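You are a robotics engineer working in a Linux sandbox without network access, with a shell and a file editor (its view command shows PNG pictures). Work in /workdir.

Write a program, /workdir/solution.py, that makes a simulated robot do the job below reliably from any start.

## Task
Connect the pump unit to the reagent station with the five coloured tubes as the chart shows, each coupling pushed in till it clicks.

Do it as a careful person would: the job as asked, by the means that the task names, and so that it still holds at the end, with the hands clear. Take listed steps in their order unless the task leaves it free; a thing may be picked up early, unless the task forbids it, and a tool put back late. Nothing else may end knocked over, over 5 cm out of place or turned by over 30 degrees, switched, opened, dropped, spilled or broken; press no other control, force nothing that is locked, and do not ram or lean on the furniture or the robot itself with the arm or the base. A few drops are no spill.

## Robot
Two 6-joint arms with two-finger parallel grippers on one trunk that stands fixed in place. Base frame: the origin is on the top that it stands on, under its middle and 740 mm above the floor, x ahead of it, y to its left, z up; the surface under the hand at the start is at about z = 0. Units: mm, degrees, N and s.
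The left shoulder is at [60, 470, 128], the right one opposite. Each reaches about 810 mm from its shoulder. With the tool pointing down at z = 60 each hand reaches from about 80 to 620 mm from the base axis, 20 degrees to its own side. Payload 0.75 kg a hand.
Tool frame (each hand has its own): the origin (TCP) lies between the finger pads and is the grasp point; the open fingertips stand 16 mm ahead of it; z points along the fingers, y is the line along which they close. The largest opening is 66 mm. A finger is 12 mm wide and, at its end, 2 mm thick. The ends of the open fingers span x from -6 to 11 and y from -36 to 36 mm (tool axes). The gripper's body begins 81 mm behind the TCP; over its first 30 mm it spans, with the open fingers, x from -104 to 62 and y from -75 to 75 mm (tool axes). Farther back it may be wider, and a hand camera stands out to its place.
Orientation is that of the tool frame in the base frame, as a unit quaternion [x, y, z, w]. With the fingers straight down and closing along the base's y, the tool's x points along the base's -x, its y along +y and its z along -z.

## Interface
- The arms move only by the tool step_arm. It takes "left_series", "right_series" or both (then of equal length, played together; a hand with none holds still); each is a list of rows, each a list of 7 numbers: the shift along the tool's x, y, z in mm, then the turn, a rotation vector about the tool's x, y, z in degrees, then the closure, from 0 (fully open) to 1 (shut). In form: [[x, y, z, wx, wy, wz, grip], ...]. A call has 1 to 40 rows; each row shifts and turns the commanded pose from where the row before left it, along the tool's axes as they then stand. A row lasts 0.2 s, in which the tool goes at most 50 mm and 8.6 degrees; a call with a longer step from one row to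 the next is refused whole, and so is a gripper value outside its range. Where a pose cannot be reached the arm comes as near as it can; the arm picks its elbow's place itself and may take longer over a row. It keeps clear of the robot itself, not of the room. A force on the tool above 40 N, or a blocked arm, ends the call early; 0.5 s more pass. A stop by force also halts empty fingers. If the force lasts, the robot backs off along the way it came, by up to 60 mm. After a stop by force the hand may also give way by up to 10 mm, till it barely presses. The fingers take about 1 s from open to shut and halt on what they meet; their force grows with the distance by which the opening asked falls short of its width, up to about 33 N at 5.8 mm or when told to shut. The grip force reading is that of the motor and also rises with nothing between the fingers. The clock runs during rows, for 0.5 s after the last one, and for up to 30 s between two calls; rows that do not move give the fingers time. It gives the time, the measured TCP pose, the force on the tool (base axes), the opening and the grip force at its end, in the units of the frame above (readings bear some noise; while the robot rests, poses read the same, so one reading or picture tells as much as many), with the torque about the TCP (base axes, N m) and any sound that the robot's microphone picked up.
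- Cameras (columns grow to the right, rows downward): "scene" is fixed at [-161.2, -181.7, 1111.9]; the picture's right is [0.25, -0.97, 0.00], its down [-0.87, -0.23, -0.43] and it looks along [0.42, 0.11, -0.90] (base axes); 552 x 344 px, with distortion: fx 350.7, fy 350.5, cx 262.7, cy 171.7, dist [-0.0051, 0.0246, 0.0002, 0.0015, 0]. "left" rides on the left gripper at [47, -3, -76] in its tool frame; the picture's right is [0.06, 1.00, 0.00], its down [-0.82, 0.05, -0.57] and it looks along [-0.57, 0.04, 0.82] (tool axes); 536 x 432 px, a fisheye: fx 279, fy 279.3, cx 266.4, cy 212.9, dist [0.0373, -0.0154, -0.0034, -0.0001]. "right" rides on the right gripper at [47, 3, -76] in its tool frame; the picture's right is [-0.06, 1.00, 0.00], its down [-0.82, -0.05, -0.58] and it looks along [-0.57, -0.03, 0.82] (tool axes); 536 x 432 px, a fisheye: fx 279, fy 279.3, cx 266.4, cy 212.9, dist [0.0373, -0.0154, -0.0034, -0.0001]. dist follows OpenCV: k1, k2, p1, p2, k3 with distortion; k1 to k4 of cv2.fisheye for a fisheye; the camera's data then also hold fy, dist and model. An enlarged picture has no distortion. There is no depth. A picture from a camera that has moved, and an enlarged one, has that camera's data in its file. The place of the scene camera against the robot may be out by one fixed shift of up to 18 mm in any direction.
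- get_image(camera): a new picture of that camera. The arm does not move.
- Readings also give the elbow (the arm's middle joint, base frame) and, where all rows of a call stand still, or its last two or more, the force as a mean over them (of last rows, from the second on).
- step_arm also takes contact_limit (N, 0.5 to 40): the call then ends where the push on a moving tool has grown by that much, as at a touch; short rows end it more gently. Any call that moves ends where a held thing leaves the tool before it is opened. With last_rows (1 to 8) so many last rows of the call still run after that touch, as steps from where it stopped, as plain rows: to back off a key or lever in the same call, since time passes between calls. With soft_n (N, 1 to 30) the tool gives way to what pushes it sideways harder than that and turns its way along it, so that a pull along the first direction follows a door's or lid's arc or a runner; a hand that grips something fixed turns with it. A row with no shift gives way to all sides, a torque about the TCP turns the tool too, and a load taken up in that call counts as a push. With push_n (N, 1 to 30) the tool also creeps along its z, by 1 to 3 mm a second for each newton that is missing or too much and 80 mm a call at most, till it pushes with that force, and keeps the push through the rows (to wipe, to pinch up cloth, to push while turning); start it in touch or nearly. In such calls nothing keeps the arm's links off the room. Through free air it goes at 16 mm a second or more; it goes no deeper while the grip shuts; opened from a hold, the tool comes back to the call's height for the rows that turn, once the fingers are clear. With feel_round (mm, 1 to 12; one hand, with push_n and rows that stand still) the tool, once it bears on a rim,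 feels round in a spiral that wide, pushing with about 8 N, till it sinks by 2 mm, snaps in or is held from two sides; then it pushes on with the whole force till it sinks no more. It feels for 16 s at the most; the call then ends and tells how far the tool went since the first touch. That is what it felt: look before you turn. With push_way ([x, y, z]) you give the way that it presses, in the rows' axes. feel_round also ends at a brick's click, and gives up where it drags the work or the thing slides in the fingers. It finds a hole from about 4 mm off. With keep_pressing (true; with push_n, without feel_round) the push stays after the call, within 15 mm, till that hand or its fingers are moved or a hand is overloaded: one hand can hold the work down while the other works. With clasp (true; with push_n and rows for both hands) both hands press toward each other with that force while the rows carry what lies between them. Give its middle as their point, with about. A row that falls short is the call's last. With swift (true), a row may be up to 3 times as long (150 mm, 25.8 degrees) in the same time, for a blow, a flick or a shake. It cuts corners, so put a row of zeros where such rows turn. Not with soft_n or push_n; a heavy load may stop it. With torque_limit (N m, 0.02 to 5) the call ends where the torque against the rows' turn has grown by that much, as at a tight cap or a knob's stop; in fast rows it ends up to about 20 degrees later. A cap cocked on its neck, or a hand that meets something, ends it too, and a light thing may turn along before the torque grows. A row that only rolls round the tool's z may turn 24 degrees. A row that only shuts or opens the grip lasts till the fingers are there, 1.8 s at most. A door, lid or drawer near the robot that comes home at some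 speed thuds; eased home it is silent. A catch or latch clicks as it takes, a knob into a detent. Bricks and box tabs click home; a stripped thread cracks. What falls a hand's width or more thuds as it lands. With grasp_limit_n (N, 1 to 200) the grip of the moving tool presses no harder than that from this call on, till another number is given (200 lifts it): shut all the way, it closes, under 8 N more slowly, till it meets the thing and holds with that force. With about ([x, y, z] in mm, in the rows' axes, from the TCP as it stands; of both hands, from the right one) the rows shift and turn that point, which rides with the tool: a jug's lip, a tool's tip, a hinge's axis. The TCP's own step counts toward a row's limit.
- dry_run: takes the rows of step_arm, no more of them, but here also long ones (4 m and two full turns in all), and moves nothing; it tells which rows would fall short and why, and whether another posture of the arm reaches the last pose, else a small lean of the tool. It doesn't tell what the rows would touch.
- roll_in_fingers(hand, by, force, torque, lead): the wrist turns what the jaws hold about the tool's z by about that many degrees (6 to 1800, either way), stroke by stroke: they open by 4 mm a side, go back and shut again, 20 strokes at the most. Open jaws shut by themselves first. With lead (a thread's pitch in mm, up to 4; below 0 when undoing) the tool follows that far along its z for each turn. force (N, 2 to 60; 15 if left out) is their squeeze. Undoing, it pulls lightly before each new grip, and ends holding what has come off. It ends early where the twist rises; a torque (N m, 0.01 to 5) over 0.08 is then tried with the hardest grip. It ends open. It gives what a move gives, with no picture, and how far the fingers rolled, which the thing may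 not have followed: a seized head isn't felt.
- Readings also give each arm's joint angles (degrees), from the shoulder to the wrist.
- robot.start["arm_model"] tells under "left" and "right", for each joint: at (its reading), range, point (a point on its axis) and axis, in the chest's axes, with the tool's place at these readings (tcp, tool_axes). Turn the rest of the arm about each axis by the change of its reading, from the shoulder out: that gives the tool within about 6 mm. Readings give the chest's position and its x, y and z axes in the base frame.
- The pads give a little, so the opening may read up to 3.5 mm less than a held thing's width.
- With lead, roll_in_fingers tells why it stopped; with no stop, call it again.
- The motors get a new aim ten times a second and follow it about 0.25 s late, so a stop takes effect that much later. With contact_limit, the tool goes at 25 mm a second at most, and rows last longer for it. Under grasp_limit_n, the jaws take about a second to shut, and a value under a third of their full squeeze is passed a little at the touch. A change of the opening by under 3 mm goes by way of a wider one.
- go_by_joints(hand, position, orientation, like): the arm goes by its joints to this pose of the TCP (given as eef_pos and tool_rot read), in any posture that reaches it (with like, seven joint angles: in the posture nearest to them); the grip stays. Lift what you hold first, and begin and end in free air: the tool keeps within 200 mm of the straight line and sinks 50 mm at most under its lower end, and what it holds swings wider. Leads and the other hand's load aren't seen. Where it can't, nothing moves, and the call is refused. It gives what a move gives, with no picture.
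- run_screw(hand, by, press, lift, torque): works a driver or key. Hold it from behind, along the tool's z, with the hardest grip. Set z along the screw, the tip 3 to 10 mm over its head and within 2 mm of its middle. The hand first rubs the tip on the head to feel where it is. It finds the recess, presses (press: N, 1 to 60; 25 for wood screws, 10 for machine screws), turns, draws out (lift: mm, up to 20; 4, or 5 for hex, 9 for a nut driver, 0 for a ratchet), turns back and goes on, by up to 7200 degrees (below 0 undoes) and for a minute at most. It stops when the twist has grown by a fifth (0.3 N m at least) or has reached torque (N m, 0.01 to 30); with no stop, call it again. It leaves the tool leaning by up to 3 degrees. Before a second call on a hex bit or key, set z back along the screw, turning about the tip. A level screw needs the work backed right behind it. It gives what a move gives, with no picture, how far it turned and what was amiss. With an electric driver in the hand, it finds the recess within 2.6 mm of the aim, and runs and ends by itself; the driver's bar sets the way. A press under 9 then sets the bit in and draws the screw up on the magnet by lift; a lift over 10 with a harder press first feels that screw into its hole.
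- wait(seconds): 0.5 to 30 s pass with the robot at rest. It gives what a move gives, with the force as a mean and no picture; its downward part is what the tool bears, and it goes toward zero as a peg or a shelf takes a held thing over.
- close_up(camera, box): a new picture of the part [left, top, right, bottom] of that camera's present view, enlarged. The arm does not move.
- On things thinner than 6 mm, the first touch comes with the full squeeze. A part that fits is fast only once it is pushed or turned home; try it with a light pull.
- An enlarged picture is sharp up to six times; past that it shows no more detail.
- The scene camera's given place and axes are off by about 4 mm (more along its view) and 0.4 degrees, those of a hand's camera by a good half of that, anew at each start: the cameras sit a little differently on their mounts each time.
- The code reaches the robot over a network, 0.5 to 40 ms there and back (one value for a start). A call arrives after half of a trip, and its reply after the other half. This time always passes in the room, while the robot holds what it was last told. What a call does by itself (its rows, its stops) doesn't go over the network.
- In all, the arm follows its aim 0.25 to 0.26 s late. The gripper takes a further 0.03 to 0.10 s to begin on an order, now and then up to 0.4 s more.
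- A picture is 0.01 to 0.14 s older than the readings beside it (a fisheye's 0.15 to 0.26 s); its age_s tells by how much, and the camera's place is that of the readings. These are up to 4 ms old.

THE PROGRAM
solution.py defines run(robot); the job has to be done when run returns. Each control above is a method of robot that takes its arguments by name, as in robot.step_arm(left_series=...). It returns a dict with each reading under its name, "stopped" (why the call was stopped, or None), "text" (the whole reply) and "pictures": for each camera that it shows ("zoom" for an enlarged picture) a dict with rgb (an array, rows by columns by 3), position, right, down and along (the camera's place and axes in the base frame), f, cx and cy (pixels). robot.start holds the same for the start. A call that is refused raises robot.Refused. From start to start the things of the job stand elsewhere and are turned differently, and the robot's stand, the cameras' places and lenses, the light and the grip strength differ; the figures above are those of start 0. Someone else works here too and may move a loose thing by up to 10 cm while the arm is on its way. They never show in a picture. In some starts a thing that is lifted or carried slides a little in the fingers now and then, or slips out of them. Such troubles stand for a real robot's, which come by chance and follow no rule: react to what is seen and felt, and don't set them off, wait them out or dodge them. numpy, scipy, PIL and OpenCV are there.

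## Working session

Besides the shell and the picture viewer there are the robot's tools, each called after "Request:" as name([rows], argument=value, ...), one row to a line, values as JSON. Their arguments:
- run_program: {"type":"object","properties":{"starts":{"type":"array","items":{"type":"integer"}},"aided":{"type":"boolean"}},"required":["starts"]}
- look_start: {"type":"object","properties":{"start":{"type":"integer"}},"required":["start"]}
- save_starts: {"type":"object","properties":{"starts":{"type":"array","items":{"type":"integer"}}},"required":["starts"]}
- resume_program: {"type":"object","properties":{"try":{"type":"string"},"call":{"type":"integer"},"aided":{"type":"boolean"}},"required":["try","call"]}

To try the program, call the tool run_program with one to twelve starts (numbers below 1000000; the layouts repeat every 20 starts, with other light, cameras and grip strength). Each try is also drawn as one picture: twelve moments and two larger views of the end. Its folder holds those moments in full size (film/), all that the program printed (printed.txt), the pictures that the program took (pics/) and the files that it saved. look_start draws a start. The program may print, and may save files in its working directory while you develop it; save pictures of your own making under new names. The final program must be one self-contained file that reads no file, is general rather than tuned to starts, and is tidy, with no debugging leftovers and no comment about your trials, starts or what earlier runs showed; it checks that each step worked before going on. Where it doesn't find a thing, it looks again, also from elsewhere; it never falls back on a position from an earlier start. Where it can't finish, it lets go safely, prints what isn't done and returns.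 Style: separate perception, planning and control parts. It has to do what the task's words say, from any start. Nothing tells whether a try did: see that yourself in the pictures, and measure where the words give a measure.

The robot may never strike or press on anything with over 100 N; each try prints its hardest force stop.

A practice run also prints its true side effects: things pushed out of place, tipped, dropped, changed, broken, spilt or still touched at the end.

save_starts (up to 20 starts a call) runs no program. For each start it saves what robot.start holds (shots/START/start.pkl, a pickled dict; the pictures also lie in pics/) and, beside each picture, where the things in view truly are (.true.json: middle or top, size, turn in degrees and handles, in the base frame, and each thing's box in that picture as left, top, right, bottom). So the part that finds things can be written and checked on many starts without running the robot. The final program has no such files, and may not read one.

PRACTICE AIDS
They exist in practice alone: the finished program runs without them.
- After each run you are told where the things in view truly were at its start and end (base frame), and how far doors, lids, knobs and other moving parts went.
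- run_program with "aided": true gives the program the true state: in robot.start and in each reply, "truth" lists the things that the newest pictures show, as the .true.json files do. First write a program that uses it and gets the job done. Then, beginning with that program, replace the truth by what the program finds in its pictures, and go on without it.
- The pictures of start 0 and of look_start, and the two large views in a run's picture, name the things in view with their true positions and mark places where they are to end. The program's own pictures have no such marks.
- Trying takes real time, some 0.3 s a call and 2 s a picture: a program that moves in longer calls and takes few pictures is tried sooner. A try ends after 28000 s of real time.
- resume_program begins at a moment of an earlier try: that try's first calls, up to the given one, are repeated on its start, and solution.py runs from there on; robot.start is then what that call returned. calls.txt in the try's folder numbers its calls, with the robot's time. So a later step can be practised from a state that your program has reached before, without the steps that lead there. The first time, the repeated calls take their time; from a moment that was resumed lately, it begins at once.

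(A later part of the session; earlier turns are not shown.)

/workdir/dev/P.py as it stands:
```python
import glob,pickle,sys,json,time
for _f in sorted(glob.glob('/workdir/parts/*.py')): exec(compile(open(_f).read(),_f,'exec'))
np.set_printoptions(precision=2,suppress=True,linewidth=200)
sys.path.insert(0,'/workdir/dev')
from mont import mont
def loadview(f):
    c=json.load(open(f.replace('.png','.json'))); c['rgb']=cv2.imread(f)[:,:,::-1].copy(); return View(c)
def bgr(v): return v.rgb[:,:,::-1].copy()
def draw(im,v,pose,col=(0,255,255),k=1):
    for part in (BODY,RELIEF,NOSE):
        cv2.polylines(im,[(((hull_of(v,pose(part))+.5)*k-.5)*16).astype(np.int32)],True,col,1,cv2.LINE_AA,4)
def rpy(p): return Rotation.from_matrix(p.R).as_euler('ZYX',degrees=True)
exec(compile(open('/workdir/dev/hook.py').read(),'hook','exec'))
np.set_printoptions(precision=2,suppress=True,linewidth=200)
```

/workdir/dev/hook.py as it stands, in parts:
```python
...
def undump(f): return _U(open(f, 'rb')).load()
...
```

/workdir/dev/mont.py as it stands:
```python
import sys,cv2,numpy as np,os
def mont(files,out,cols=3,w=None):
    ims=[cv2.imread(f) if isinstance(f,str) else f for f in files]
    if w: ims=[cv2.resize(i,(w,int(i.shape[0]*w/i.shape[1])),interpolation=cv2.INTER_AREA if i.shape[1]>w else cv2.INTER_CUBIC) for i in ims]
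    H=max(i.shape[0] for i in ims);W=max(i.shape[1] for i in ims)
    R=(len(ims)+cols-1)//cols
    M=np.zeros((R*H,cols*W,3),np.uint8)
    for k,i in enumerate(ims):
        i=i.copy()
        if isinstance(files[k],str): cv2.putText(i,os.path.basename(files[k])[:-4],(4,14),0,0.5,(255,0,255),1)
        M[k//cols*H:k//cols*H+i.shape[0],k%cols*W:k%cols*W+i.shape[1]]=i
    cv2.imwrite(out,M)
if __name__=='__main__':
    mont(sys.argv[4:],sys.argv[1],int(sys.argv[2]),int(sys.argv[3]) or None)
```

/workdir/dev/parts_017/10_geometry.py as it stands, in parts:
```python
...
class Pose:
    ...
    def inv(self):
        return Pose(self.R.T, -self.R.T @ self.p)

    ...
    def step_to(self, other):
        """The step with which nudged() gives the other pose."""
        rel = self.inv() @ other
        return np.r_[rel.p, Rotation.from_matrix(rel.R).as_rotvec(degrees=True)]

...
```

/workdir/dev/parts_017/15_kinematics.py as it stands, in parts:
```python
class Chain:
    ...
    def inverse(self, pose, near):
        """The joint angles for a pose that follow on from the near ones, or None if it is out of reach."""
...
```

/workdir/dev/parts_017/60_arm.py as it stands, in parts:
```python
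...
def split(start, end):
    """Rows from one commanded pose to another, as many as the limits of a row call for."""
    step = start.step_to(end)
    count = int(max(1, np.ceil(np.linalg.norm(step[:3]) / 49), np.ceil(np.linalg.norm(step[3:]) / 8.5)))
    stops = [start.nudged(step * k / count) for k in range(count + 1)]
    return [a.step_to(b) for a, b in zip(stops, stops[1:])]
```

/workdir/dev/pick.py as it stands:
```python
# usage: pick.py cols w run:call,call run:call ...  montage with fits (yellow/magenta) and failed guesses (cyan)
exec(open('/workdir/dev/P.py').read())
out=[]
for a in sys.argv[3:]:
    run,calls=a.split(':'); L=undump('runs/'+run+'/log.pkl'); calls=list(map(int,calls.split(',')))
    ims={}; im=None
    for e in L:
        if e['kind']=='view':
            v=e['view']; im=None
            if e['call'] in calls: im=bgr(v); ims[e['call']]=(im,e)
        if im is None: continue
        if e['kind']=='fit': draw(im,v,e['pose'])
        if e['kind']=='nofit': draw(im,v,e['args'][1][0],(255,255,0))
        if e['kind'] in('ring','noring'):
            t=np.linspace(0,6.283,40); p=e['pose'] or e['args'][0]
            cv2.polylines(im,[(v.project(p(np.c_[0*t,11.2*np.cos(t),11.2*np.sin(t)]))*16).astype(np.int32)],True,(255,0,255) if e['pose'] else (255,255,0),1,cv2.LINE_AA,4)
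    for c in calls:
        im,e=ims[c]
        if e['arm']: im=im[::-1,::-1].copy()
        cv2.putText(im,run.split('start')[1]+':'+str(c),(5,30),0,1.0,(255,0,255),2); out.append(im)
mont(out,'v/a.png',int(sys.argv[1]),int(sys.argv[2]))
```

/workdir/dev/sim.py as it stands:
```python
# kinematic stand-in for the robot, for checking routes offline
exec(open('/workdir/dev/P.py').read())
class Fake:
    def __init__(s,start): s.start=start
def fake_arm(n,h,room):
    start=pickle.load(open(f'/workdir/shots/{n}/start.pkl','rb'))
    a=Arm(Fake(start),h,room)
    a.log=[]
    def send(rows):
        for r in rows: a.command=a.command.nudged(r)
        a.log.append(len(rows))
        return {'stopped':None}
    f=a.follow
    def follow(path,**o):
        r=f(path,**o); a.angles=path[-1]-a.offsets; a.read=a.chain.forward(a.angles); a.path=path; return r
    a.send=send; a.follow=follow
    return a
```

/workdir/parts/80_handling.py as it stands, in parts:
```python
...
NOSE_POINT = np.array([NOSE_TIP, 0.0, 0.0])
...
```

Request:
run_program(starts=[2,4,6,8,10])

```text
start 2: the program ran to its end; ended at 606 s after 436 calls; force stops 0; side effects: none; picture: runs/017_start2/film.png
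truly, at the start (base frame, mm): blue tube middle [200.0, 39.0, 3.0]; blue coupling middle [193.0, 327.0, 8.0], turned -89.0 degrees; blue coupling middle [206.0, -249.0, 8.0], turned -97.0 degrees; green tube middle [105.0, 35.0, 3.0]; green coupling middle [83.0, 323.0, 8.0], turned -57.0 degrees; green coupling middle [128.0, -252.0, 8.0], turned -65.0 degrees; red tube middle [254.0, -102.0, 3.0]; red coupling middle [266.0, 185.0, 8.0], turned -48.0 degrees; red coupling middle [242.0, -390.0, 8.0], turned -49.0 degrees; yellow tube middle [63.0, 51.0, 3.0]; yellow coupling middle [42.0, 338.0, 8.0], turned -60.0 degrees; yellow coupling middle [84.0, -236.0, 8.0], turned -103.0 degrees; black tube middle [168.0, -48.0, 3.0]; black coupling middle [161.0, 240.0, 8.0], turned -60.0 degrees; black coupling middle [175.0, -336.0, 8.0], turned -68.0 degrees
truly, at the end (base frame, mm): blue tube middle [158.0, -4.0, 25.0]; blue coupling middle [298.0, 110.0, 60.0], turned 45.0 degrees; blue coupling middle [298.0, -102.0, 60.0], turned 115.0 degrees; green tube middle [180.0, 29.0, 36.0]; green coupling middle [298.0, 218.0, 60.0], turned 56.0 degrees; green coupling middle [297.0, -156.0, 60.0], turned -64.0 degrees; red tube middle [158.0, -94.0, 26.0]; red coupling middle [298.0, 2.0, 60.0], turned 77.0 degrees; red coupling middle [297.0, -210.0, 60.0], turned 92.0 degrees; yellow tube middle [198.0, -52.0, 48.0]; yellow coupling middle [298.0, 164.0, 60.0], turned 91.0 degrees; yellow coupling middle [297.0, -264.0, 60.0], turned 78.0 degrees; black tube middle [180.0, -133.0, 36.0]; black coupling middle [297.0, 56.0, 60.0], turned -78.0 degrees; black coupling middle [298.0, -318.0, 60.0], turned -64.0 degrees
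open: []

start 4: the program ran to its end; ended at 526 s after 385 calls; force stops 0; side effects: none; picture: runs/017_start4/film.png
truly, at the start (base frame, mm): blue tube middle [195.0, 63.0, 3.0]; blue coupling middle [201.0, 351.0, 8.0], turned -91.0 degrees; blue coupling middle [189.0, -225.0, 8.0], turned -99.0 degrees; green tube middle [108.0, 39.0, 4.0]; green coupling middle [126.0, 325.0, 8.0], turned -58.0 degrees; green coupling middle [81.0, -247.0, 8.0], turned 104.0 degrees; red tube middle [317.0, -79.0, 3.0]; red coupling middle [308.0, 209.0, 8.0], turned -44.0 degrees; red coupling middle [325.0, -367.0, 8.0], turned -45.0 degrees; yellow tube middle [86.0, 22.0, 3.0]; yellow coupling middle [34.0, 305.0, 8.0], turned -79.0 degrees; yellow coupling middle [147.0, -257.0, 8.0], turned -59.0 degrees; black tube middle [238.0, -69.0, 3.0]; black coupling middle [230.0, 218.0, 8.0], turned -60.0 degrees; black coupling middle [246.0, -357.0, 8.0], turned -68.0 degrees
truly, at the end (base frame, mm): blue tube middle [207.0, -4.0, 25.0]; blue coupling middle [347.0, 110.0, 60.0], turned 77.0 degrees; blue coupling middle [348.0, -102.0, 60.0], turned 151.0 degrees; green tube middle [231.0, 29.0, 35.0]; green coupling middle [347.0, 218.0, 60.0], turned 85.0 degrees; green coupling middle [347.0, -156.0, 60.0], turned 79.0 degrees; red tube middle [207.0, -106.0, 26.0]; red coupling middle [348.0, 2.0, 60.0], turned -29.0 degrees; red coupling middle [348.0, -210.0, 60.0], turned 146.0 degrees; yellow tube middle [248.0, -49.0, 43.0]; yellow coupling middle [348.0, 164.0, 60.0], turned 102.0 degrees; yellow coupling middle [347.0, -264.0, 60.0], turned -161.0 degrees; black tube middle [235.0, -133.0, 26.0]; black coupling middle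 [348.0, 56.0, 60.0], turned 70.0 degrees; black coupling middle [347.0, -318.0, 60.0], turned -175.0 degrees
open: []

start 6: the program ran to its end; ended at 576 s after 392 calls; force stops 0; side effects: none; picture: runs/017_start6/film.png
truly, at the start (base frame, mm): blue tube middle [319.0, 97.0, 3.0]; blue coupling middle [303.0, 385.0, 8.0], turned 101.0 degrees; blue coupling middle [331.0, -190.0, 8.0], turned 106.0 degrees; green tube middle [225.0, 94.0, 4.0]; green coupling middle [230.0, 373.0, 8.0], turned -93.0 degrees; green coupling middle [148.0, -180.0, 8.0], turned -57.0 degrees; red tube middle [296.0, 26.0, 4.0]; red coupling middle [333.0, 312.0, 8.0], turned -97.0 degrees; red coupling middle [272.0, -260.0, 8.0], turned 40.0 degrees; yellow tube middle [107.0, -17.0, 3.0]; yellow coupling middle [93.0, 271.0, 8.0], turned -61.0 degrees; yellow coupling middle [121.0, -304.0, 8.0], turned -104.0 degrees; black tube middle [190.0, 28.0, 3.0]; black coupling middle [164.0, 315.0, 8.0], turned -63.0 degrees; black coupling middle [200.0, -258.0, 8.0], turned -69.0 degrees
truly, at the end (base frame, mm): blue tube middle [222.0, 13.0, 28.0]; blue coupling middle [347.0, 160.0, 60.0], turned 102.0 degrees; blue coupling middle [348.0, -52.0, 60.0], turned 102.0 degrees; green tube middle [243.0, 61.0, 27.0]; green coupling middle [348.0, 268.0, 60.0], turned 91.0 degrees; green coupling middle [348.0, -106.0, 60.0], turned 56.0 degrees; red tube middle [213.0, -22.0, 28.0]; red coupling middle [348.0, 52.0, 60.0], turned 58.0 degrees; red coupling middle [348.0, -160.0, 60.0], turned 94.0 degrees; yellow tube middle [248.0, 1.0, 42.0]; yellow coupling middle [348.0, 214.0, 60.0], turned 139.0 degrees; yellow coupling middle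 [348.0, -214.0, 60.0], turned 14.0 degrees; black tube middle [235.0, -73.0, 25.0]; black coupling middle [348.0, 106.0, 60.0], turned -108.0 degrees; black coupling middle [348.0, -268.0, 60.0], turned 109.0 degrees
open: []

start 8: the program ran to its end; ended at 545 s after 393 calls; force stops 0; side effects: none; picture: runs/017_start8/film.png
truly, at the start (base frame, mm): blue tube middle [254.0, -49.0, 3.0]; blue coupling middle [249.0, 239.0, 8.0], turned -89.0 degrees; blue coupling middle [259.0, -337.0, 8.0], turned -97.0 degrees; green tube middle [179.0, -62.0, 3.0]; green coupling middle [182.0, 226.0, 8.0], turned -62.0 degrees; green coupling middle [175.0, -350.0, 8.0], turned -70.0 degrees; red tube middle [325.0, -97.0, 3.0]; red coupling middle [337.0, 190.0, 8.0], turned -48.0 degrees; red coupling middle [313.0, -385.0, 8.0], turned -49.0 degrees; yellow tube middle [106.0, 78.0, 3.0]; yellow coupling middle [158.0, 362.0, 8.0], turned -74.0 degrees; yellow coupling middle [55.0, -205.0, 8.0], turned -117.0 degrees; black tube middle [215.0, -50.0, 3.0]; black coupling middle [215.0, 238.0, 8.0], turned -66.0 degrees; black coupling middle [215.0, -338.0, 8.0], turned -72.0 degrees
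truly, at the end (base frame, mm): blue tube middle [207.0, -4.0, 25.0]; blue coupling middle [348.0, 110.0, 60.0], turned 70.0 degrees; blue coupling middle [347.0, -102.0, 60.0], turned -158.0 degrees; green tube middle [230.0, 29.0, 35.0]; green coupling middle [347.0, 218.0, 60.0], turned -3.0 degrees; green coupling middle [348.0, -156.0, 60.0], turned 78.0 degrees; red tube middle [208.0, -109.0, 25.0]; red coupling middle [348.0, 2.0, 60.0], turned 84.0 degrees; red coupling middle [348.0, -210.0, 60.0], turned -95.0 degrees; yellow tube middle [248.0, -50.0, 43.0]; yellow coupling middle [348.0, 164.0, 60.0], turned 105.0 degrees; yellow coupling middle [348.0, -264.0, 60.0], turned 111.0 degrees; black tube middle [230.0, -133.0, 36.0]; black coupling middle [348.0, 56.0, 60.0], turned 28.0 degrees; black coupling middle [347.0, -318.0, 60.0], turned 27.0 degrees
open: []

start 10: the program ran to its end; ended at 482 s after 361 calls; force stops 0; side effects: none; picture: runs/017_start10/film.png
truly, at the start (base frame, mm): blue tube middle [263.0, 102.0, 4.0]; blue coupling middle [217.0, 386.0, 8.0], turned 144.0 degrees; blue coupling middle [312.0, -181.0, 8.0], turned 16.0 degrees; green tube middle [266.0, 86.0, 3.0]; green coupling middle [294.0, 373.0, 8.0], turned 30.0 degrees; green coupling middle [231.0, -199.0, 8.0], turned -101.0 degrees; red tube middle [350.0, -38.0, 5.0]; red coupling middle [373.0, 248.0, 9.0], turned -100.0 degrees; red coupling middle [338.0, -325.0, 8.0], turned -54.0 degrees; yellow tube middle [231.0, -86.0, 3.0]; yellow coupling middle [177.0, 197.0, 8.0], turned 79.0 degrees; yellow coupling middle [284.0, -369.0, 8.0], turned -57.0 degrees; black tube middle [361.0, 44.0, 4.0]; black coupling middle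 [359.0, 332.0, 8.0], turned -101.0 degrees; black coupling middle [360.0, -243.0, 8.0], turned -167.0 degrees
truly, at the end (base frame, mm): blue tube middle [271.0, 72.0, 26.0]; blue coupling middle [398.0, 161.0, 60.0], turned 6.0 degrees; blue coupling middle [398.0, -52.0, 60.0], turned -138.0 degrees; green tube middle [281.0, 79.0, 28.0]; green coupling middle [397.0, 268.0, 60.0], turned 63.0 degrees; green coupling middle [398.0, -106.0, 60.0], turned 142.0 degrees; red tube middle [261.0, -57.0, 25.0]; red coupling middle [397.0, 52.0, 60.0], turned 42.0 degrees; red coupling middle [398.0, -160.0, 60.0], turned -24.0 degrees; yellow tube middle [298.0, -2.0, 41.0]; yellow coupling middle [397.0, 214.0, 60.0], turned 172.0 degrees; yellow coupling middle [397.0, -214.0, 60.0], turned 174.0 degrees; black tube middle [282.0, -75.0, 31.0]; black coupling middle [397.0, 106.0, 60.0], turned -78.0 degrees; black coupling middle [397.0, -268.0, 60.0], turned 107.0 degrees
open: []
```

```bash
cd /workdir && for s in 2 4 6 8 10; do echo == $s; python3 dev/story.py runs/017_start$s | cut -c1-170; done
```

```text
== 2

#39 l red [264 185 88] -> [265 182 8 / 86 1 -3] (15, -30, 1, 24, -1) shift w14.8
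#54 l red [196 184 67] -> [203 189 9 / 72 0 -1] (38, 0, 0, 34, -1) D w15.0 |  miss2.0 |  miss1.7 |  miss1.4 |  miss-0.4 |  miss1.1 | *15.1 ok
#137 r red [263 -446 -90] -> [262 -444 5 / -90 -1 0] (30, 0, 0, 34, -1) D w14.9 | *13.9 ok
#168 r blue [202 -255 -87] -> [204 -253 8 / -87 0 1] (38, 0, 0, 34, -1) D w14.8 | *13.6 ok
#197 l blue [191 327 89] -> [192 324 7 / 89 -0 -0] (38, 0, 0, 34, -1) D w14.7 | *13.7 ok
#225 r black [153 -312 -65] -> [155 -312 3 / -64 -2 1] (38, 0, 0, 34, -1) D w14.9 | *14.1 ok
#257 l black [99 141 76] -> [100 146 6 / 75 -4 8] (30, 10, 0, 34, -1) D w15.1 | *14.7 ok
#288 l green [81 325 93] -> [83 324 8 / 93 -0 -1] (38, 10, 0, 34, -1) D w14.8 | *13.9 ok
#317 l yellow [39 342 94] -> [42 340 9 / 93 -0 0] (38, 20, 0, 24, -1) D w14.8 nofit@329 nofit@331
#337 l yellow [202 165 0] -> [204 169 12 / 11 8 4] (38, 0, 0, 34, -1) D w14.4
#354 l yellow [201 164 0] -> [208 169 13 / 8 2 21] (38, 0, 0, 34, -1) D w14.9 | *13.7 ok
#381 r green [87 -222 -81] -> [90 -220 7 / -80 0 1] (38, -10, 0, 34, -1) D w14.8 | *12.5 ok
#410 r yellow [73 -270 -75] -> [76 -267 7 / -75 1 1] (38, -10, 0, 34, -1) D w14.7 | *12.8 ok
== 4

#39 r red [330 -369 -88] -> [329 -364 7 / -89 -1 0] (15, 20, 0, 24, -1) shift w14.7
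#52 r red [309 -463 -88] -> [309 -466 8 / -87 -1 1] (38, 0, 0, 34, -1) D w14.8 | *14.0 ok
#80 l red [338 196 64] -> [337 194 7 / 64 -1 -4] (30, -30, 1, 15, -21) shift w6.4
#96 l red [271 186 64] -> [272 189 8 / 59 2 0] (38, 0, 0, 34, -1) D w15.1 | *15.0 ok
#128 r black [250 -360 -88] -> [249 -357 6 / -88 -1 1] (38, 0, 0, 34, -1) D w15.0 | *12.6 ok
#158 l black [230 166 82] -> [230 167 6 / 82 -2 0] (38, 0, 0, 34, -1) D w14.8 | *15.3 ok
#191 r blue [189 -225 -85] -> [189 -222 9 / -86 0 0] (38, 0, 0, 34, -1) D w15.1 | *13.7 ok
#221 l blue [202 332 77] -> [202 330 7 / 77 0 0] (38, 0, 0, 34, -1) D w14.9 | *13.2 ok
#248 r yellow [149 -262 -78] -> [151 -259 8 / -78 1 0] (38, 0, 0, 34, -1) D w14.8 | *11.9 ok
#278 l green [125 325 88] -> [124 324 6 / 87 -0 -0] (38, 10, 0, 34, -1) D w14.7 | *13.1 ok
#310 r green [80 -228 -97] -> [81 -226 8 / -98 0 1] (38, -20, 0, 24, -1) D w15.1 | *12.9 ok
#346 l yellow [54 175 103] -> [55 173 10 / 103 1 -0] (38, 0, 1, 34, -1) shift w14.8
#358 l yellow [156 174 58] -> [153 174 10 / 70 1 0] (38, 0, 0, 34, -1) D w14.9 | *13.4 ok
== 6

#39 l red [336 313 83] -> [333 308 7 / 82 1 -2] (-15, -20, 0, 24, -1) shift w14.9
#51 l red [273 312 62] -> [271 318 9 / 69 2 -0] (38, 0, 0, 34, -1) D w15.3 | *14.4 ok
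#79 r blue [334 -191 -88] -> [334 -190 8 / -87 -0 1] (15, 20, 0, 24, -1) shift w15.2
#92 r blue [275 -190 -67] -> [275 -191 9 / -67 0 0] (38, 0, 0, 34, -1) D w15.0 | *12.9 ok
#123 r red [322 -342 -53] -> [322 -339 7 / -53 -1 0] (46, 0, 0, 34, -1) D w14.9 nofit@134 nofit@136
#142 r red [254 -162 -0] -> [252 -168 9 / -4 6 0] (38, 0, 0, 34, -1) D w14.9 | *14.5 ok
#170 l blue [318 386 86] -> [314 380 8 / 86 -0 -0] (15, 0, 0, 34, -1) shift w15.1
#184 l blue [294 422 86] -> [298 423 8 / 81 -0 -1] (38, 0, 0, 34, -1) D w14.8 | *13.8 ok
#216 l green [233 380 103] -> [231 376 8 / 103 -0 -0] (38, 0, 0, 34, -1) D w14.9 | *13.9 ok
#248 r black [202 -261 -98] -> [202 -262 5 / -98 -1 0] (30, 0, 0, 34, -1) D w15.2 | *14.4 ok
#276 l black [173 220 93] -> [170 220 7 / 92 -1 1] (38, 10, 0, 34, -1) D w15.1 | *14.2 ok
#306 r green [146 -201 -109] -> [146 -200 7 / -109 0 0] (38, -20, 0, 24, -1) D w15.0 | *12.9 ok
#335 r yellow [121 -304 -80] -> [124 -303 7 / -80 0 0] (38, 0, 0, 34, -1) D w14.9 | *12.6 ok
#364 l yellow [91 224 90] -> [91 223 9 / 90 0 -1] (38, 10, 0, 34, -1) D w14.9 | *13.3 ok
== 8

#39 l red [335 197 87] -> [331 195 9 / 89 -1 -4] (0, -38, 0, 24, -1) shift w15.9
#51 l red [237 175 68] -> [236 177 10 / 73 2 -1] (38, 0, 0, 34, -1) D w15.2 |  miss1.6 | *14.6 ok
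#97 r red [357 -430 -64] -> [356 -425 8 / -65 -2 0] (30, 20, 0, 24, -1) D w15.2 | *13.8 ok
#132 l blue [274 244 72] -> [272 241 9 / 72 0 -0] (38, 0, 0, 34, -1) D w14.6 | *14.1 ok
#161 r blue [272 -354 -75] -> [271 -349 9 / -75 -0 0] (38, 0, 0, 34, -1) D w15.2 |  miss-0.5 | *13.9 ok
#204 l black [218 254 74] -> [218 254 7 / 74 -2 -1] (30, 0, 0, 24, -1) D w14.8 | *15.1 ok
#233 l green [168 197 65] -> [168 196 9 / 66 0 -1] (38, 0, 0, 34, -1) D w15.0 | *12.5 ok
#265 r black [182 -283 -63] -> [180 -282 6 / -62 -1 -1] (30, -10, 0, 24, -1) D w15.1 | *12.8 ok
#300 l yellow [150 370 80] -> [151 366 8 / 80 1 -0] (38, 0, 0, 34, -1) D w14.9 | *14.0 ok
#331 r green [109 -235 -87] -> [109 -235 8 / -87 -0 1] (38, -10, 0, 34, -1) D w15.3 | *13.0 ok
#360 r yellow [51 -245 -91] -> [53 -243 9 / -91 0 0] (38, -20, 0, 24, -1) D w15.2 | *12.5 ok
== 10

#39 l red [376 253 81] -> [373 251 10 / 80 2 -3] (15, -30, 1, 24, -1) shift w15.3
#53 l red [307 258 80] -> [307 262 8 / 85 -0 -0] (38, 0, 0, 34, -1) D w15.0 | *14.0 ok
#80 r black [368 -229 -81] -> [367 -230 8 / -81 -1 0] (30, 20, 0, 24, -1) D w15.2 | *14.0 ok
#111 l black [348 242 80] -> [346 242 7 / 80 -1 -0] (38, -20, 0, 24, -1) D w14.9 | *14.1 ok
#144 r blue [315 -178 -74] -> [314 -176 9 / -74 -0 0] (38, 0, 0, 34, -1) D w14.6 | *12.8 ok
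#177 l green [295 379 85] -> [292 377 8 / 84 -0 -0] (38, 0, 0, 34, -1) D w14.8 | *13.1 ok
#204 r yellow [287 -369 -79] -> [285 -365 10 / -80 0 0] (38, 0, 0, 34, -1) D w14.8 | *12.2 ok
#233 r red [351 -432 -79] -> [349 -428 9 / -79 -1 0] (38, 0, 0, 34, -1) D w14.7 | *13.9 ok
#261 r green [206 -194 -77] -> [206 -193 8 / -77 2 0] (38, 0, 0, 34, -1) D w14.9 |  miss-0.2 | *13.9 ok
#302 l blue [217 392 94] -> [212 424 8 / 94 0 -0] (38, 0, 0, 34, -1) D w14.8 | *13.8 ok
#335 l yellow [174 228 76] -> [174 226 10 / 76 1 -0] (38, 0, 0, 34, -1) D w14.7 | *12.9 ok
```

View /workdir/runs/017_start6/film.png

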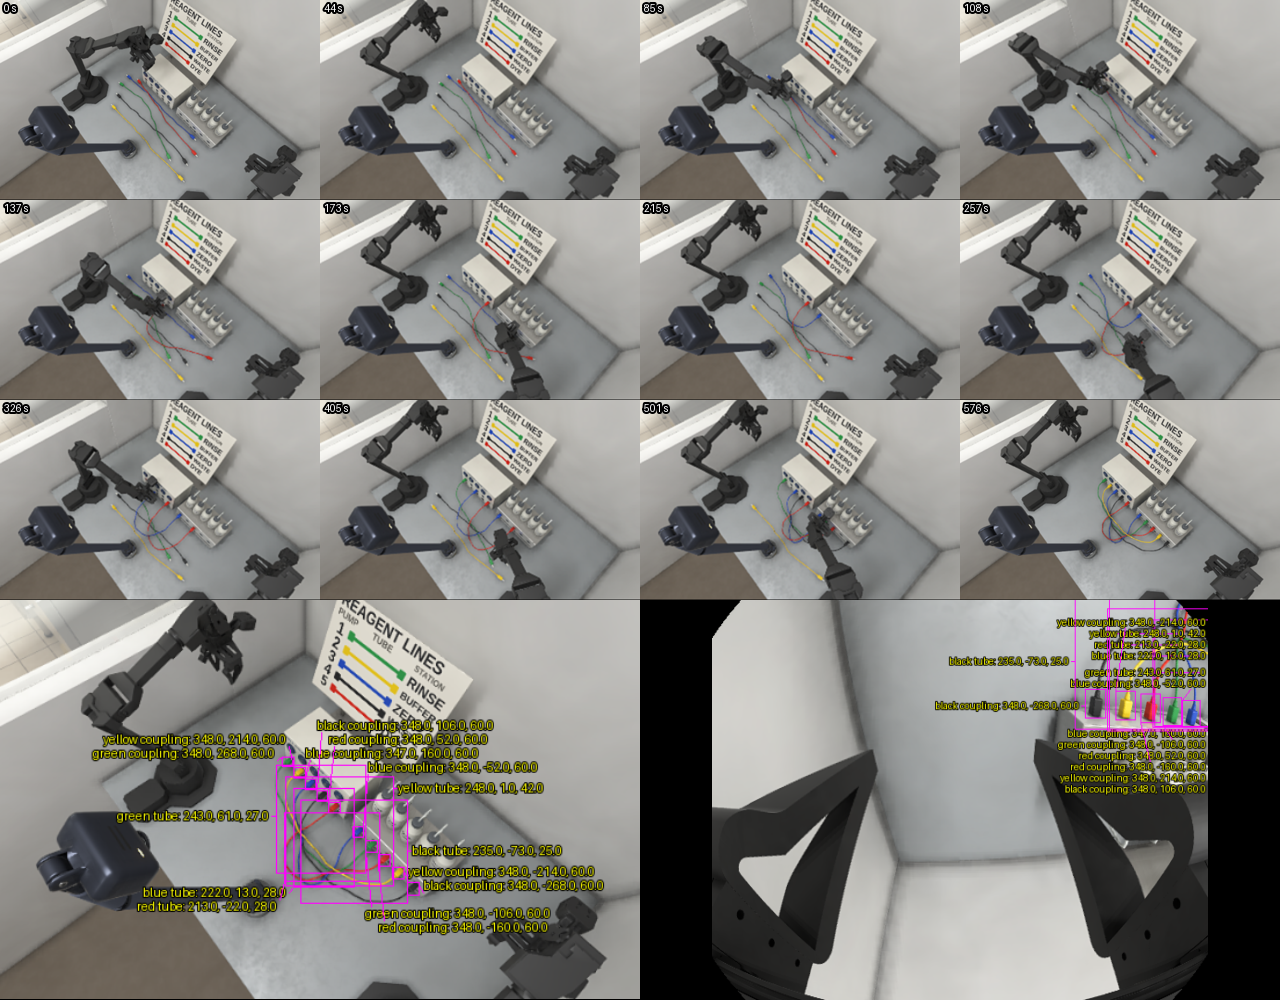

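```bash
cd /workdir && python3 dev/story.py runs/017_start2 54-135 v | cut -c1-260; python3 - <<'E'
exec(open('/workdir/dev/P.py').read())
for r,lo,hi in (('2',54,135),('2',337,354),('8',51,97),('8',161,204),('10',261,302)):
    L=undump(f'runs/017_start{r}/log.pkl')
    for e in L:
        if e['kind']=='view': c=e['call']
        if e['kind']=='ring' and lo<c<hi: print(r,c,e['args'][0].step_to(e['pose'])[:3])
E
```

```text
#54 l red [196 184 67] -> [203 189 9 / 72 0 -1] (38, 0, 0, 34, -1) D w15.0 | 
     held [ 0.   0.2 14. ] [ 179.3  -21.1 -179.4] [0.9 0.1 1. ] [ 1.6 -0.7  0.9] [ 2.  -1.   0.7] miss2.0 | 
     held [ 0.   0.4 14.1] [ 179.5  -20.9 -179.2] [ 0.6 -0.6  0.9] [ 1.  -0.6  0.9] [ 1.7 -0.5  0.4] miss1.7 | 
     held [-0.5  0.4 15. ] [ 179.7  -18.6 -179.5] [ 0.9 -0.5  1. ] [ 1.2 -0.6  1. ] [ 1.4 -1.2  0.9] miss1.4 | 
     held [ 0.1  0.4 14. ] [ 179.7  -21.2 -179.3] [-0.4 -1.  -0.1] [-0.4 -1.9 -0.2] miss-0.4 | 
     held [ 0.   0.3 14.3] [ 179.9  -20.6 -179.6] [ 0.9 -0.8  0.5] [ 1.  -1.1  0.5] [ 1.1 -1.4  0.6] miss1.1 | 
     held [-0.3  0.5 15. ] [ 179.9  -19.  -179.5] [ 2.1  0.1 -0.2] [ 5.7 -0.4  0.6] [10.2 -0.3  0.4] [15.1 -0.7  0.3]*15.1 [14.9 -0.3  0.6] [14.9 -0.4  0.5] ok
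2 64 [-1.08  0.35  1.35]
2 76 [-1.27  0.2   1.78]
2 86 [-1.19 -0.01  2.01]
2 94 [-1.25  0.11  1.82]
2 105 [-1.48  0.41  1.6 ]
2 116 [-1.46  0.24  1.74]
2 348 [1.06 0.25 0.13]
8 64 [-3.08 -0.17  2.36]
8 75 [-2.58 -0.06  2.71]
8 172 [0.55 0.05 0.95]
8 183 [ 0.04 -0.35  1.  ]
10 273 [-0.35  0.63 -1.18]
10 281 [ 0.14 -0.15  0.4 ]
```

```bash
cd /workdir && python3 dev/pick.py 5 280 017_start2:64,76,116,329,331 017_start6:134,136 017_start8:64,172 017_start10:273; python3 dev/story.py runs/017_start8 51-204 v | grep -B0 held | cut -c1-200;  python3 dev/story.py runs/017_start10 261-300 v | cut -c1-200
```

```text
     held [ 3.5  0.4 15.3] [ 178.5  -36.4 -177.3] [ 1.5 -0.1  1.6] [ 1.7 -0.1  1.8] [1.6 0.  2. ] miss1.6 | 
     held [ 3.5  0.4 15.2] [ 178.7  -36.4 -177.6] [ 1.3 -0.2 -0.5] [ 5.2  0.9 -0.5] [ 8.7  1.3 -0.5] [10.6  1.7 -0.5] [14.6  1.8 -0. ]*14.6 [14.   0.3  0.1] [14.1  0.7  0. ] ok
--
     held [ 3.   0.2 15.2] [ 177.9  -31.5 -176.5] [ 1.  -0.2 -1.1] [ 4.4  0.  -0.4] [ 8.6  0.5 -0.5] [13.8  0.6 -0.2]*13.8 [13.9 -0.1 -0.4] [13.9  0.2 -0.4] ok
--
     held [ 3.7  0.4 14.5] [ 178.9  -38.1 -179.6] [ 2.3  0.5 -0.1] [ 4.1  0.9 -0.1] [ 8.7  1.2 -0.2] [14.1  1.2 -0.1]*14.1 [13.8  0.3 -0.1] [13.9  0.5 -0.1] ok
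--
     held [ 2.5  0.  14. ] [-179.3  -37.6  179.9] [-0.5  1.8  1.7] [-0.5  2.6  1.6] miss-0.5 | 
     held [ 2.7 -0.1 14. ] [-179.4  -37.8  179.8] [ 2.3  0.3 -0.8] [ 5.2  0.6 -0.3] [ 9.4  0.6 -0.3] [13.9  0.9 -0.1]*13.9 [14.  -0.1 -0.4] [14.   0.2 -0.5] ok

#261 r green [206 -194 -77] -> [206 -193 8 / -77 2 0] (38, 0, 0, 34, -1) D w14.9 | 
     held [ 3.1  0.3 14.6] [-179.6  -38.4 -180. ] [ 0.2  1.1 -0.8] [-0.2  2.1 -1. ] miss-0.2 | 
     held [ 3.   0.3 14.8] [-179.6  -38.2 -179.5] [ 1.2 -0.4 -1.4] [ 2.   0.6 -1.3] [ 8.2 -0.1  0.1] [12.3  0.2 -0.2] [13.9  0.5  0.2]*13.9 [14.2  0.  -0.1] [14.1  0.1 -0.1] ok
```

View /workdir/v/a.png

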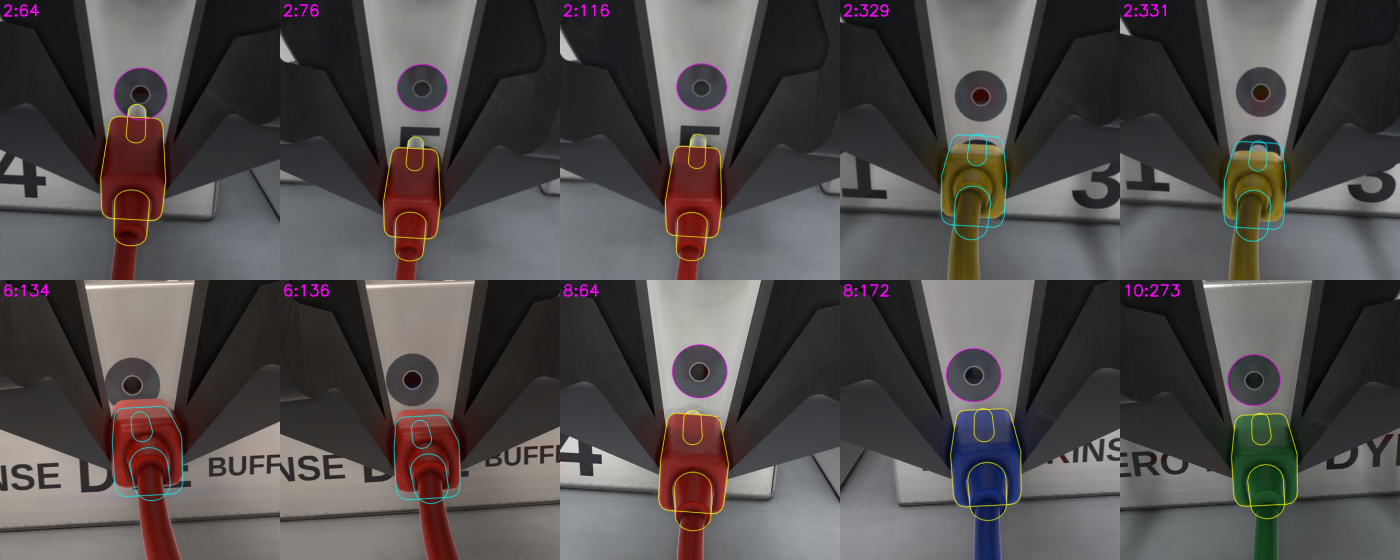

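```bash
cd /workdir && cat > dev/t18.py <<'E'
exec(open('/workdir/dev/P.py').read())
np.set_printoptions(precision=1,suppress=True,linewidth=220)
A=[]
for run in sorted(glob.glob('runs/'+sys.argv[1]+'_*')):
    L=undump(run+'/log.pkl'); push=None; sends=[]
    for e in L:
        k=e['kind']
        if k=='pick': col=e['colour']; arm=e['arm']
        if k=='ring': sends=[]
        if k=='send': sends.append(e)
        if k=='push': push=e; n0=len(sends)
        if k=='pushed':
            d=np.array([(push['port'].inv()@s['pose']@push['held'])(NOSE_POINT) for s in sends])
            A.append(np.r_[e['ok'],n0,d[n0-1],d[n0]])
            if not e['ok'] or 'v' in sys.argv: print(run[-2:],sends[-1]['call'],arm[0],col[:3],'ok ' if e['ok'] else 'MISS',*d[:n0],'|',*d[n0:n0+2])
A=np.array(A); H=A[A[:,0]==1]; print(len(A),len(H),'steps',np.bincount(A[:,1].astype(int))); np.set_printoptions(precision=2); print(H[:,2:].mean(0),H[:,2:].std(0))
E
python3 dev/t18.py 017
```

```text
10 278 r gre MISS [-15.3   0.7   1.5] [-7.8  0.7  1.1] [-6.5  0.1 -0.3] | [ 0.2  1.1 -0.8] [-0.2  2.1 -1. ]
t2 73 l red MISS [-11.7   1.   -4.9] [-8.1 -0.1 -1.2] [-5.6  0.4 -0.8] [-3.4 -0.6 -0.6] [-3.7  0.8 -0.4] [-3.3  0.   1.1] | [0.9 0.1 1. ] [ 1.6 -0.7  0.9]
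t2 83 l red MISS [-13.9   1.3  -1.2] [-8.9 -1.6  3.3] [-6.6 -1.5  1.9] [-5.8  0.1  0.4] | [ 0.6 -0.6  0.9] [ 1.  -0.6  0.9]
t2 91 l red MISS [-14.2  -0.5   0.8] [-8.  -0.5  0.3] | [ 0.9 -0.5  1. ] [ 1.2 -0.6  1. ]
t2 102 l red MISS [-15.9  -0.7   1.7] [-7.6 -0.5  2.6] [-5.8 -1.1  1.6] [-5.8  0.5  0.9] [-4.4  1.2 -0.5] [-2.6  0.9 -0.3] | [-0.4 -1.  -0.1] [-0.4 -1.9 -0.2]
t2 113 l red MISS [-14.1  -0.2  -0.2] [-8.6 -1.3  4.1] [-6.  -0.4  1.8] [-4.6 -1.3  1.2] [-3.8 -0.  -0.4] | [ 0.9 -0.8  0.5] [ 1.  -1.1  0.5]
t8 72 l red MISS [-13.8   0.5  -4.9] [-7.5 -0.5 -0.8] [-6.7 -0.1 -1.8] [-4.5 -0.4 -1.9] [-4.  -0.4 -0.1] | [ 1.5 -0.1  1.6] [ 1.7 -0.1  1.8]
t8 180 r blu MISS [-14.2   1.2  -0.4] [-8.6  2.  -1.4] [-7.  -0.1 -1.8] [-5.1 -0.  -1.1] [-3.8 -1.2 -1. ] [-2.2  1.3  1.4] | [-0.5  1.8  1.7] [-0.5  2.6  1.6]
58 50 steps [ 0  0 19 11  5  7 16]
[-5.39 -0.01 -0.04  1.82  0.12 -0.29] [1.76 0.49 0.46 0.73 0.43 0.5 ]
```

```bash
cd /workdir && cat > dev/t23.py <<'E'
exec(open('/workdir/dev/sim.py').read())
np.set_printoptions(precision=2,suppress=True,linewidth=220,formatter={'float':lambda x:'%5.2f'%x})
run,lo,hi=sys.argv[1],int(sys.argv[2]),int(sys.argv[3])
L=undump('runs/'+run+'/log.pkl'); n=int(run.split('start')[1])%20
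ch={h:fake_arm(n,h,None).chain for h in ('left','right')}
prev=None
for e in L:
    if e['kind']=='send' and lo<=e['call']<=hi:
        c=ch[e['arm']].inverse(e['command'],e['angles'])
        if prev is not None: print(e['call'],'%2d'%e['rows'],'dcmd',c-prev[0],'dq',e['angles']-prev[1],'cmd-q',c-e['angles'],'sag',e['sag'])
        prev=(c,e['angles'])
print(prev[1])
E
python3 dev/t23.py 017_start2 62 113
```

```text
63  4 dcmd [ 0.05  1.98  2.91 -1.30 -3.30  3.44] dq [ 0.01  1.91  2.17 -1.18 -3.41  2.80] cmd-q [-0.28 -0.57 -0.12 -0.54 -0.14  0.28] sag [-0.08 -0.98 -0.56 -0.19  0.02 -0.09]
65  4 dcmd [-8.12 -0.52 -7.58 20.14  1.38 -19.82] dq [-8.35  0.00 -6.75 19.77  1.07 -19.20] cmd-q [-0.05 -1.10 -0.96 -0.17  0.17 -0.34] sag [-0.10 -1.03 -0.55 -0.32 -0.05 -0.03]
66  3 dcmd [-0.66 -0.92 -0.62  0.08  0.04 -0.90] dq [-0.30  0.05 -0.77 -0.11  0.42 -0.50] cmd-q [-0.41 -2.07 -0.81  0.01 -0.21 -0.74] sag [ 0.03 -1.31 -0.54 -0.30  0.05 -0.06]
67  2 dcmd [-0.22  0.02  0.11  0.16 -0.19 -0.34] dq [-0.30 -0.03  0.00 -0.00 -0.08 -0.90] cmd-q [-0.33 -2.02 -0.70  0.18 -0.32 -0.18] sag [-0.08 -1.35 -0.47 -0.18 -0.09 -0.28]
68  2 dcmd [-0.13  0.05 -0.03  0.14 -0.10  0.55] dq [-0.33 -0.04 -0.04  0.30 -0.58  0.30] cmd-q [-0.13 -1.93 -0.69  0.02  0.15  0.07] sag [-0.10 -1.35 -0.43 -0.05 -0.19 -0.10]
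69  2 dcmd [ 0.07  0.20 -0.25 -0.03  0.24 -0.66] dq [-0.01 -0.05  0.01  0.03  0.43 -0.70] cmd-q [-0.05 -1.67 -0.95 -0.05 -0.04  0.11] sag [-0.00 -1.35 -0.43 -0.07 -0.00 -0.14]
70  2 dcmd [-0.03  0.92 -0.15 -0.04 -0.06  0.63] dq [-0.00 -0.00 -0.26 -0.01  0.06  0.60] cmd-q [-0.08 -0.75 -0.84 -0.08 -0.16  0.14] sag [ 0.04 -1.34 -0.48 -0.09 -0.03  0.11]
71  3 dcmd [-0.82  0.38 -0.55  0.05 -0.09 -1.36] dq [-0.51  0.11 -0.17  0.10 -0.28 -0.60] cmd-q [-0.40 -0.47 -1.22 -0.13  0.03 -0.62] sag [ 0.02 -1.29 -0.45 -0.11 -0.10 -0.00]
72  2 dcmd [-1.70 -0.57  0.11 -1.22 -0.28 -0.01] dq [-0.06  0.04 -0.04 -0.01 -0.17 -0.50] cmd-q [-2.04 -1.08 -1.07 -1.34 -0.08 -0.13] sag [ 0.02 -1.29 -0.45 -0.11 -0.10 -0.00]
73  2 dcmd [-1.62  0.00 -0.20 -1.33 -0.32 -0.52] dq [-0.05  0.05 -0.04  0.01 -0.01 -0.70] cmd-q [-3.61 -1.12 -1.23 -2.68 -0.40  0.06] sag [ 0.02 -1.29 -0.45 -0.11 -0.10 -0.00]
74  3 dcmd [ 5.23 -1.15  2.16  2.25  0.70  2.64] dq [ 1.22 -0.30  1.12 -0.29  0.21  2.50] cmd-q [ 0.40 -1.98 -0.19 -0.14  0.09  0.19] sag [ 0.02 -1.29 -0.45 -0.11 -0.10 -0.00]
75  4 dcmd [ 2.26 -0.34  2.10 -0.39 -0.96  2.83] dq [ 2.25 -0.41  2.29 -0.42 -0.80  2.80] cmd-q [ 0.40 -1.91 -0.39 -0.11 -0.06  0.23] sag [ 0.10 -1.35 -0.53 -0.07 -0.02 -0.03]
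77  3 dcmd [-2.25  1.21 -3.14  0.92  1.31 -3.01] dq [-1.89  0.01 -2.03  0.90  0.97 -2.60] cmd-q [ 0.04 -0.72 -1.49 -0.09  0.27 -0.18] sag [ 0.14 -1.35 -0.67 -0.04 -0.03 -0.03]
78  3 dcmd [-0.73  0.44 -0.83 -0.06  0.10 -0.82] dq [-0.44  0.20 -1.16  0.03  0.33 -0.80] cmd-q [-0.25 -0.48 -1.17 -0.18  0.04 -0.20] sag [ 0.20 -1.28 -0.87 -0.12  0.11  0.02]
79  2 dcmd [-0.23  0.21  0.09 -0.07 -0.11 -0.11] dq [-0.27  0.17 -0.01 -0.03 -0.29 -0.20] cmd-q [-0.21 -0.44 -1.06 -0.22  0.22 -0.11] sag [ 0.09 -1.13 -0.81 -0.16  0.06  0.04]
80  2 dcmd [-0.15  0.15 -0.05 -0.03  0.15  0.00] dq [-0.11  0.16 -0.01 -0.00  0.26 -0.00] cmd-q [-0.25 -0.46 -1.10 -0.26  0.11 -0.10] sag [ 0.05 -1.04 -0.79 -0.18  0.15  0.09]
81  3 dcmd [-0.94  0.50 -0.95  0.08 -0.09 -1.07] dq [-0.62  0.51 -0.89 -0.11  0.20 -0.80] cmd-q [-0.57 -0.47 -1.15 -0.07 -0.18 -0.38] sag [ 0.01 -1.00 -0.81 -0.20  0.12  0.08]
82  2 dcmd [-1.54 -0.28 -0.31 -1.38  0.14 -0.17] dq [-0.02  0.04 -0.05 -0.08  0.08 -0.40] cmd-q [-2.09 -0.78 -1.41 -1.37 -0.13 -0.15] sag [ 0.01 -1.00 -0.81 -0.20  0.12  0.08]
83  2 dcmd [-1.58 -0.00 -0.21 -1.41 -0.08 -0.41] dq [-0.03  0.12 -0.06 -0.10  0.03 -0.10] cmd-q [-3.64 -0.90 -1.56 -2.68 -0.23 -0.46] sag [ 0.01 -1.00 -0.81 -0.20  0.12  0.08]
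84  3 dcmd [ 5.02 -1.45  2.60  2.77 -0.06  2.69] dq [ 1.00 -0.19  0.83  0.01  0.12  2.00] cmd-q [ 0.38 -2.16  0.21  0.09 -0.40  0.23] sag [ 0.01 -1.00 -0.81 -0.20  0.12  0.08]
85  4 dcmd [ 2.29 -0.66  2.60 -0.53 -1.29  2.87] dq [ 2.29 -0.81  2.84 -0.21 -1.44  2.90] cmd-q [ 0.38 -2.01 -0.03 -0.23 -0.24  0.20] sag [ 0.08 -1.33 -0.51 -0.10 -0.13  0.03]
87  3 dcmd [-3.05  0.28 -3.53  3.10  1.91 -4.82] dq [-2.50 -0.03 -2.79  2.80  1.92 -4.50] cmd-q [-0.17 -1.70 -0.77  0.07 -0.25 -0.12] sag [ 0.12 -1.35 -0.48 -0.12 -0.17 -0.01]
88  3 dcmd [-0.82  1.24 -0.61  0.13 -0.09 -0.79] dq [-0.78  0.06 -0.05  0.21 -0.69 -0.70] cmd-q [-0.22 -0.52 -1.34 -0.02  0.34 -0.21] sag [ 0.08 -1.35 -0.42 -0.08 -0.23  0.06]
89  4 dcmd [-1.15  0.76 -1.28  0.08  0.40 -1.25] dq [-0.94  0.82 -1.53  0.08  0.82 -1.00] cmd-q [-0.43 -0.58 -1.08 -0.01 -0.07 -0.45] sag [ 0.04 -1.19 -0.67 -0.10  0.07  0.05]
90  2 dcmd [-1.64 -0.34 -0.28 -1.36 -0.02 -0.12] dq [-0.03  0.07 -0.13  0.00  0.12 -0.50] cmd-q [-2.04 -0.99 -1.24 -1.38 -0.21 -0.08] sag [ 0.04 -1.19 -0.67 -0.10  0.07  0.05]
91  2 dcmd [-1.58  0.03 -0.29 -1.35 -0.07 -0.51] dq [-0.00  0.06 -0.07 -0.01 -0.04 -0.20] cmd-q [-3.62 -1.02 -1.46 -2.72 -0.24 -0.39] sag [ 0.04 -1.19 -0.67 -0.10  0.07  0.05]
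92  3 dcmd [ 5.11 -1.46  2.73  2.37 -0.04  2.74] dq [ 1.05 -0.69  1.90 -0.28 -0.51  2.30] cmd-q [ 0.44 -1.79 -0.62 -0.06  0.23  0.05] sag [ 0.04 -1.19 -0.67 -0.10  0.07  0.05]
93  4 dcmd [ 2.38 -0.28  1.95 -0.32 -0.98  2.78] dq [ 2.40 -0.23  1.80 -0.20 -0.83  2.90] cmd-q [ 0.42 -1.84 -0.47 -0.18  0.08 -0.07] sag [ 0.13 -1.24 -0.85 -0.03  0.16 -0.07]
95  3 dcmd [-1.26  1.27 -2.27 -2.61  0.42 -0.78] dq [-0.53 -0.02 -1.35 -2.70  0.35 -0.40] cmd-q [-0.31 -0.55 -1.39 -0.09  0.14 -0.46] sag [ 0.17 -1.29 -0.87 -0.06  0.14 -0.20]
96  3 dcmd [-0.92  0.49 -0.68  0.16 -0.06 -0.87] dq [-0.91  0.31 -0.67 -0.01 -0.06 -0.80] cmd-q [-0.32 -0.38 -1.40  0.08  0.14 -0.52] sag [ 0.04 -1.17 -0.92 -0.02  0.12 -0.20]
97  2 dcmd [-0.18  0.20 -0.12  0.26 -0.00 -0.16] dq [-0.28  0.29 -0.38  0.31  0.02 -0.40] cmd-q [-0.22 -0.47 -1.13  0.03  0.12 -0.28] sag [-0.03 -1.02 -0.95  0.06  0.12 -0.24]
98  2 dcmd [-0.10  0.08  0.86 -0.25 -0.02  0.48] dq [-0.02  0.08 -0.02 -0.01  0.39 -0.00] cmd-q [-0.29 -0.46 -0.25 -0.21 -0.29  0.20] sag [-0.01 -0.99 -0.83 -0.00  0.11 -0.14]
99  2 dcmd [-0.14  0.07 -0.14 -0.04 -0.25 -0.16] dq [-0.18  0.13  0.04  0.01 -0.08  0.00] cmd-q [-0.25 -0.52 -0.43 -0.26 -0.46  0.04] sag [-0.04 -0.98 -0.75 -0.05 -0.09 -0.09]
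100  2 dcmd [-0.11 -0.12 -0.08 -0.04 -0.17 -0.57] dq [-0.17  0.00 -0.00 -0.09 -0.26 -0.20] cmd-q [-0.19 -0.64 -0.51 -0.20 -0.37 -0.33] sag [-0.04 -1.00 -0.74 -0.11 -0.26 -0.12]
101  3 dcmd [-0.64  0.50 -1.34  0.11 -0.04 -0.72] dq [-0.31  0.31 -0.69  0.40  0.11 -1.00] cmd-q [-0.51 -0.46 -1.16 -0.49 -0.51 -0.05] sag [-0.00 -1.00 -0.77 -0.10 -0.30 -0.10]
102  2 dcmd [-1.61 -0.28 -0.27 -0.87  0.06 -0.68] dq [ 0.01  0.04 -0.04 -0.00 -0.15 -0.40] cmd-q [-2.13 -0.78 -1.39 -1.35 -0.30 -0.33] sag [-0.00 -1.00 -0.77 -0.10 -0.30 -0.10]
103  2 dcmd [ 3.50 -1.44  2.35  0.67 -0.01  2.78] dq [ 1.11 -0.38  1.40 -0.50 -0.30  2.40] cmd-q [ 0.27 -1.84 -0.44 -0.19 -0.00  0.05] sag [-0.00 -1.00 -0.77 -0.10 -0.30 -0.10]
104  4 dcmd [ 2.27 -0.80  2.72 -0.45 -1.05  2.97] dq [ 2.27 -0.72  2.54 -0.50 -0.86  3.00] cmd-q [ 0.27 -1.92 -0.26 -0.14 -0.19  0.02] sag [ 0.02 -1.17 -0.82 -0.10 -0.15 -0.15]
106  3 dcmd [-2.36 -0.10 -3.00  1.30  1.53 -3.39] dq [-1.86 -0.33 -1.86  1.00  1.17 -2.90] cmd-q [-0.23 -1.70 -1.41  0.15  0.17 -0.46] sag [ 0.04 -1.29 -0.75 -0.07 -0.16 -0.19]
107  3 dcmd [-0.81  1.42 -0.76  0.15  0.12 -0.88] dq [-0.65 -0.01 -0.86  0.29  0.24 -0.80] cmd-q [-0.39 -0.26 -1.31  0.01  0.05 -0.54] sag [ 0.01 -1.25 -0.87 -0.01 -0.01 -0.20]
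108  2 dcmd [-0.20  0.30 -0.10 -0.07  0.00 -0.17] dq [-0.30  0.39 -0.21 -0.00  0.10 -0.40] cmd-q [-0.29 -0.35 -1.20 -0.05 -0.05 -0.30] sag [-0.08 -1.00 -0.88 -0.05  0.00 -0.24]
109  2 dcmd [-0.11  0.13  0.08 -0.05 -0.08  0.07] dq [-0.14  0.10 -0.03 -0.01 -0.37 -0.00] cmd-q [-0.27 -0.31 -1.09 -0.09  0.24 -0.24] sag [-0.08 -0.93 -0.83 -0.08 -0.03 -0.15]
110  2 dcmd [-0.10  0.11 -0.06 -0.02  0.19 -0.06] dq [-0.13  0.16  0.03  0.03  0.14 -0.10] cmd-q [-0.23 -0.36 -1.17 -0.14  0.29 -0.20] sag [-0.06 -0.87 -0.81 -0.10  0.11 -0.12]
111  3 dcmd [-0.76  0.41 -0.88  0.04  0.06 -0.97] dq [-0.49  0.47 -1.00  0.10  0.51 -0.90] cmd-q [-0.50 -0.43 -1.05 -0.20 -0.16 -0.27] sag [-0.04 -0.87 -0.85 -0.12  0.18 -0.10]
112  2 dcmd [-1.65 -0.18 -0.47 -1.19  0.18 -0.46] dq [ 0.01  0.17 -0.30  0.00  0.31 -0.50] cmd-q [-2.16 -0.78 -1.22 -1.39 -0.29 -0.23] sag [-0.04 -0.87 -0.85 -0.12  0.18 -0.10]
113  2 dcmd [-1.55  0.13 -0.46 -1.34  0.14 -0.52] dq [ 0.03  0.23 -0.42 -0.03  0.47 -0.40] cmd-q [-3.74 -0.88 -1.26 -2.70 -0.62 -0.34] sag [-0.04 -0.87 -0.85 -0.12  0.18 -0.10]
[71.67 31.57 75.49 -19.71 69.51 77.30]
```

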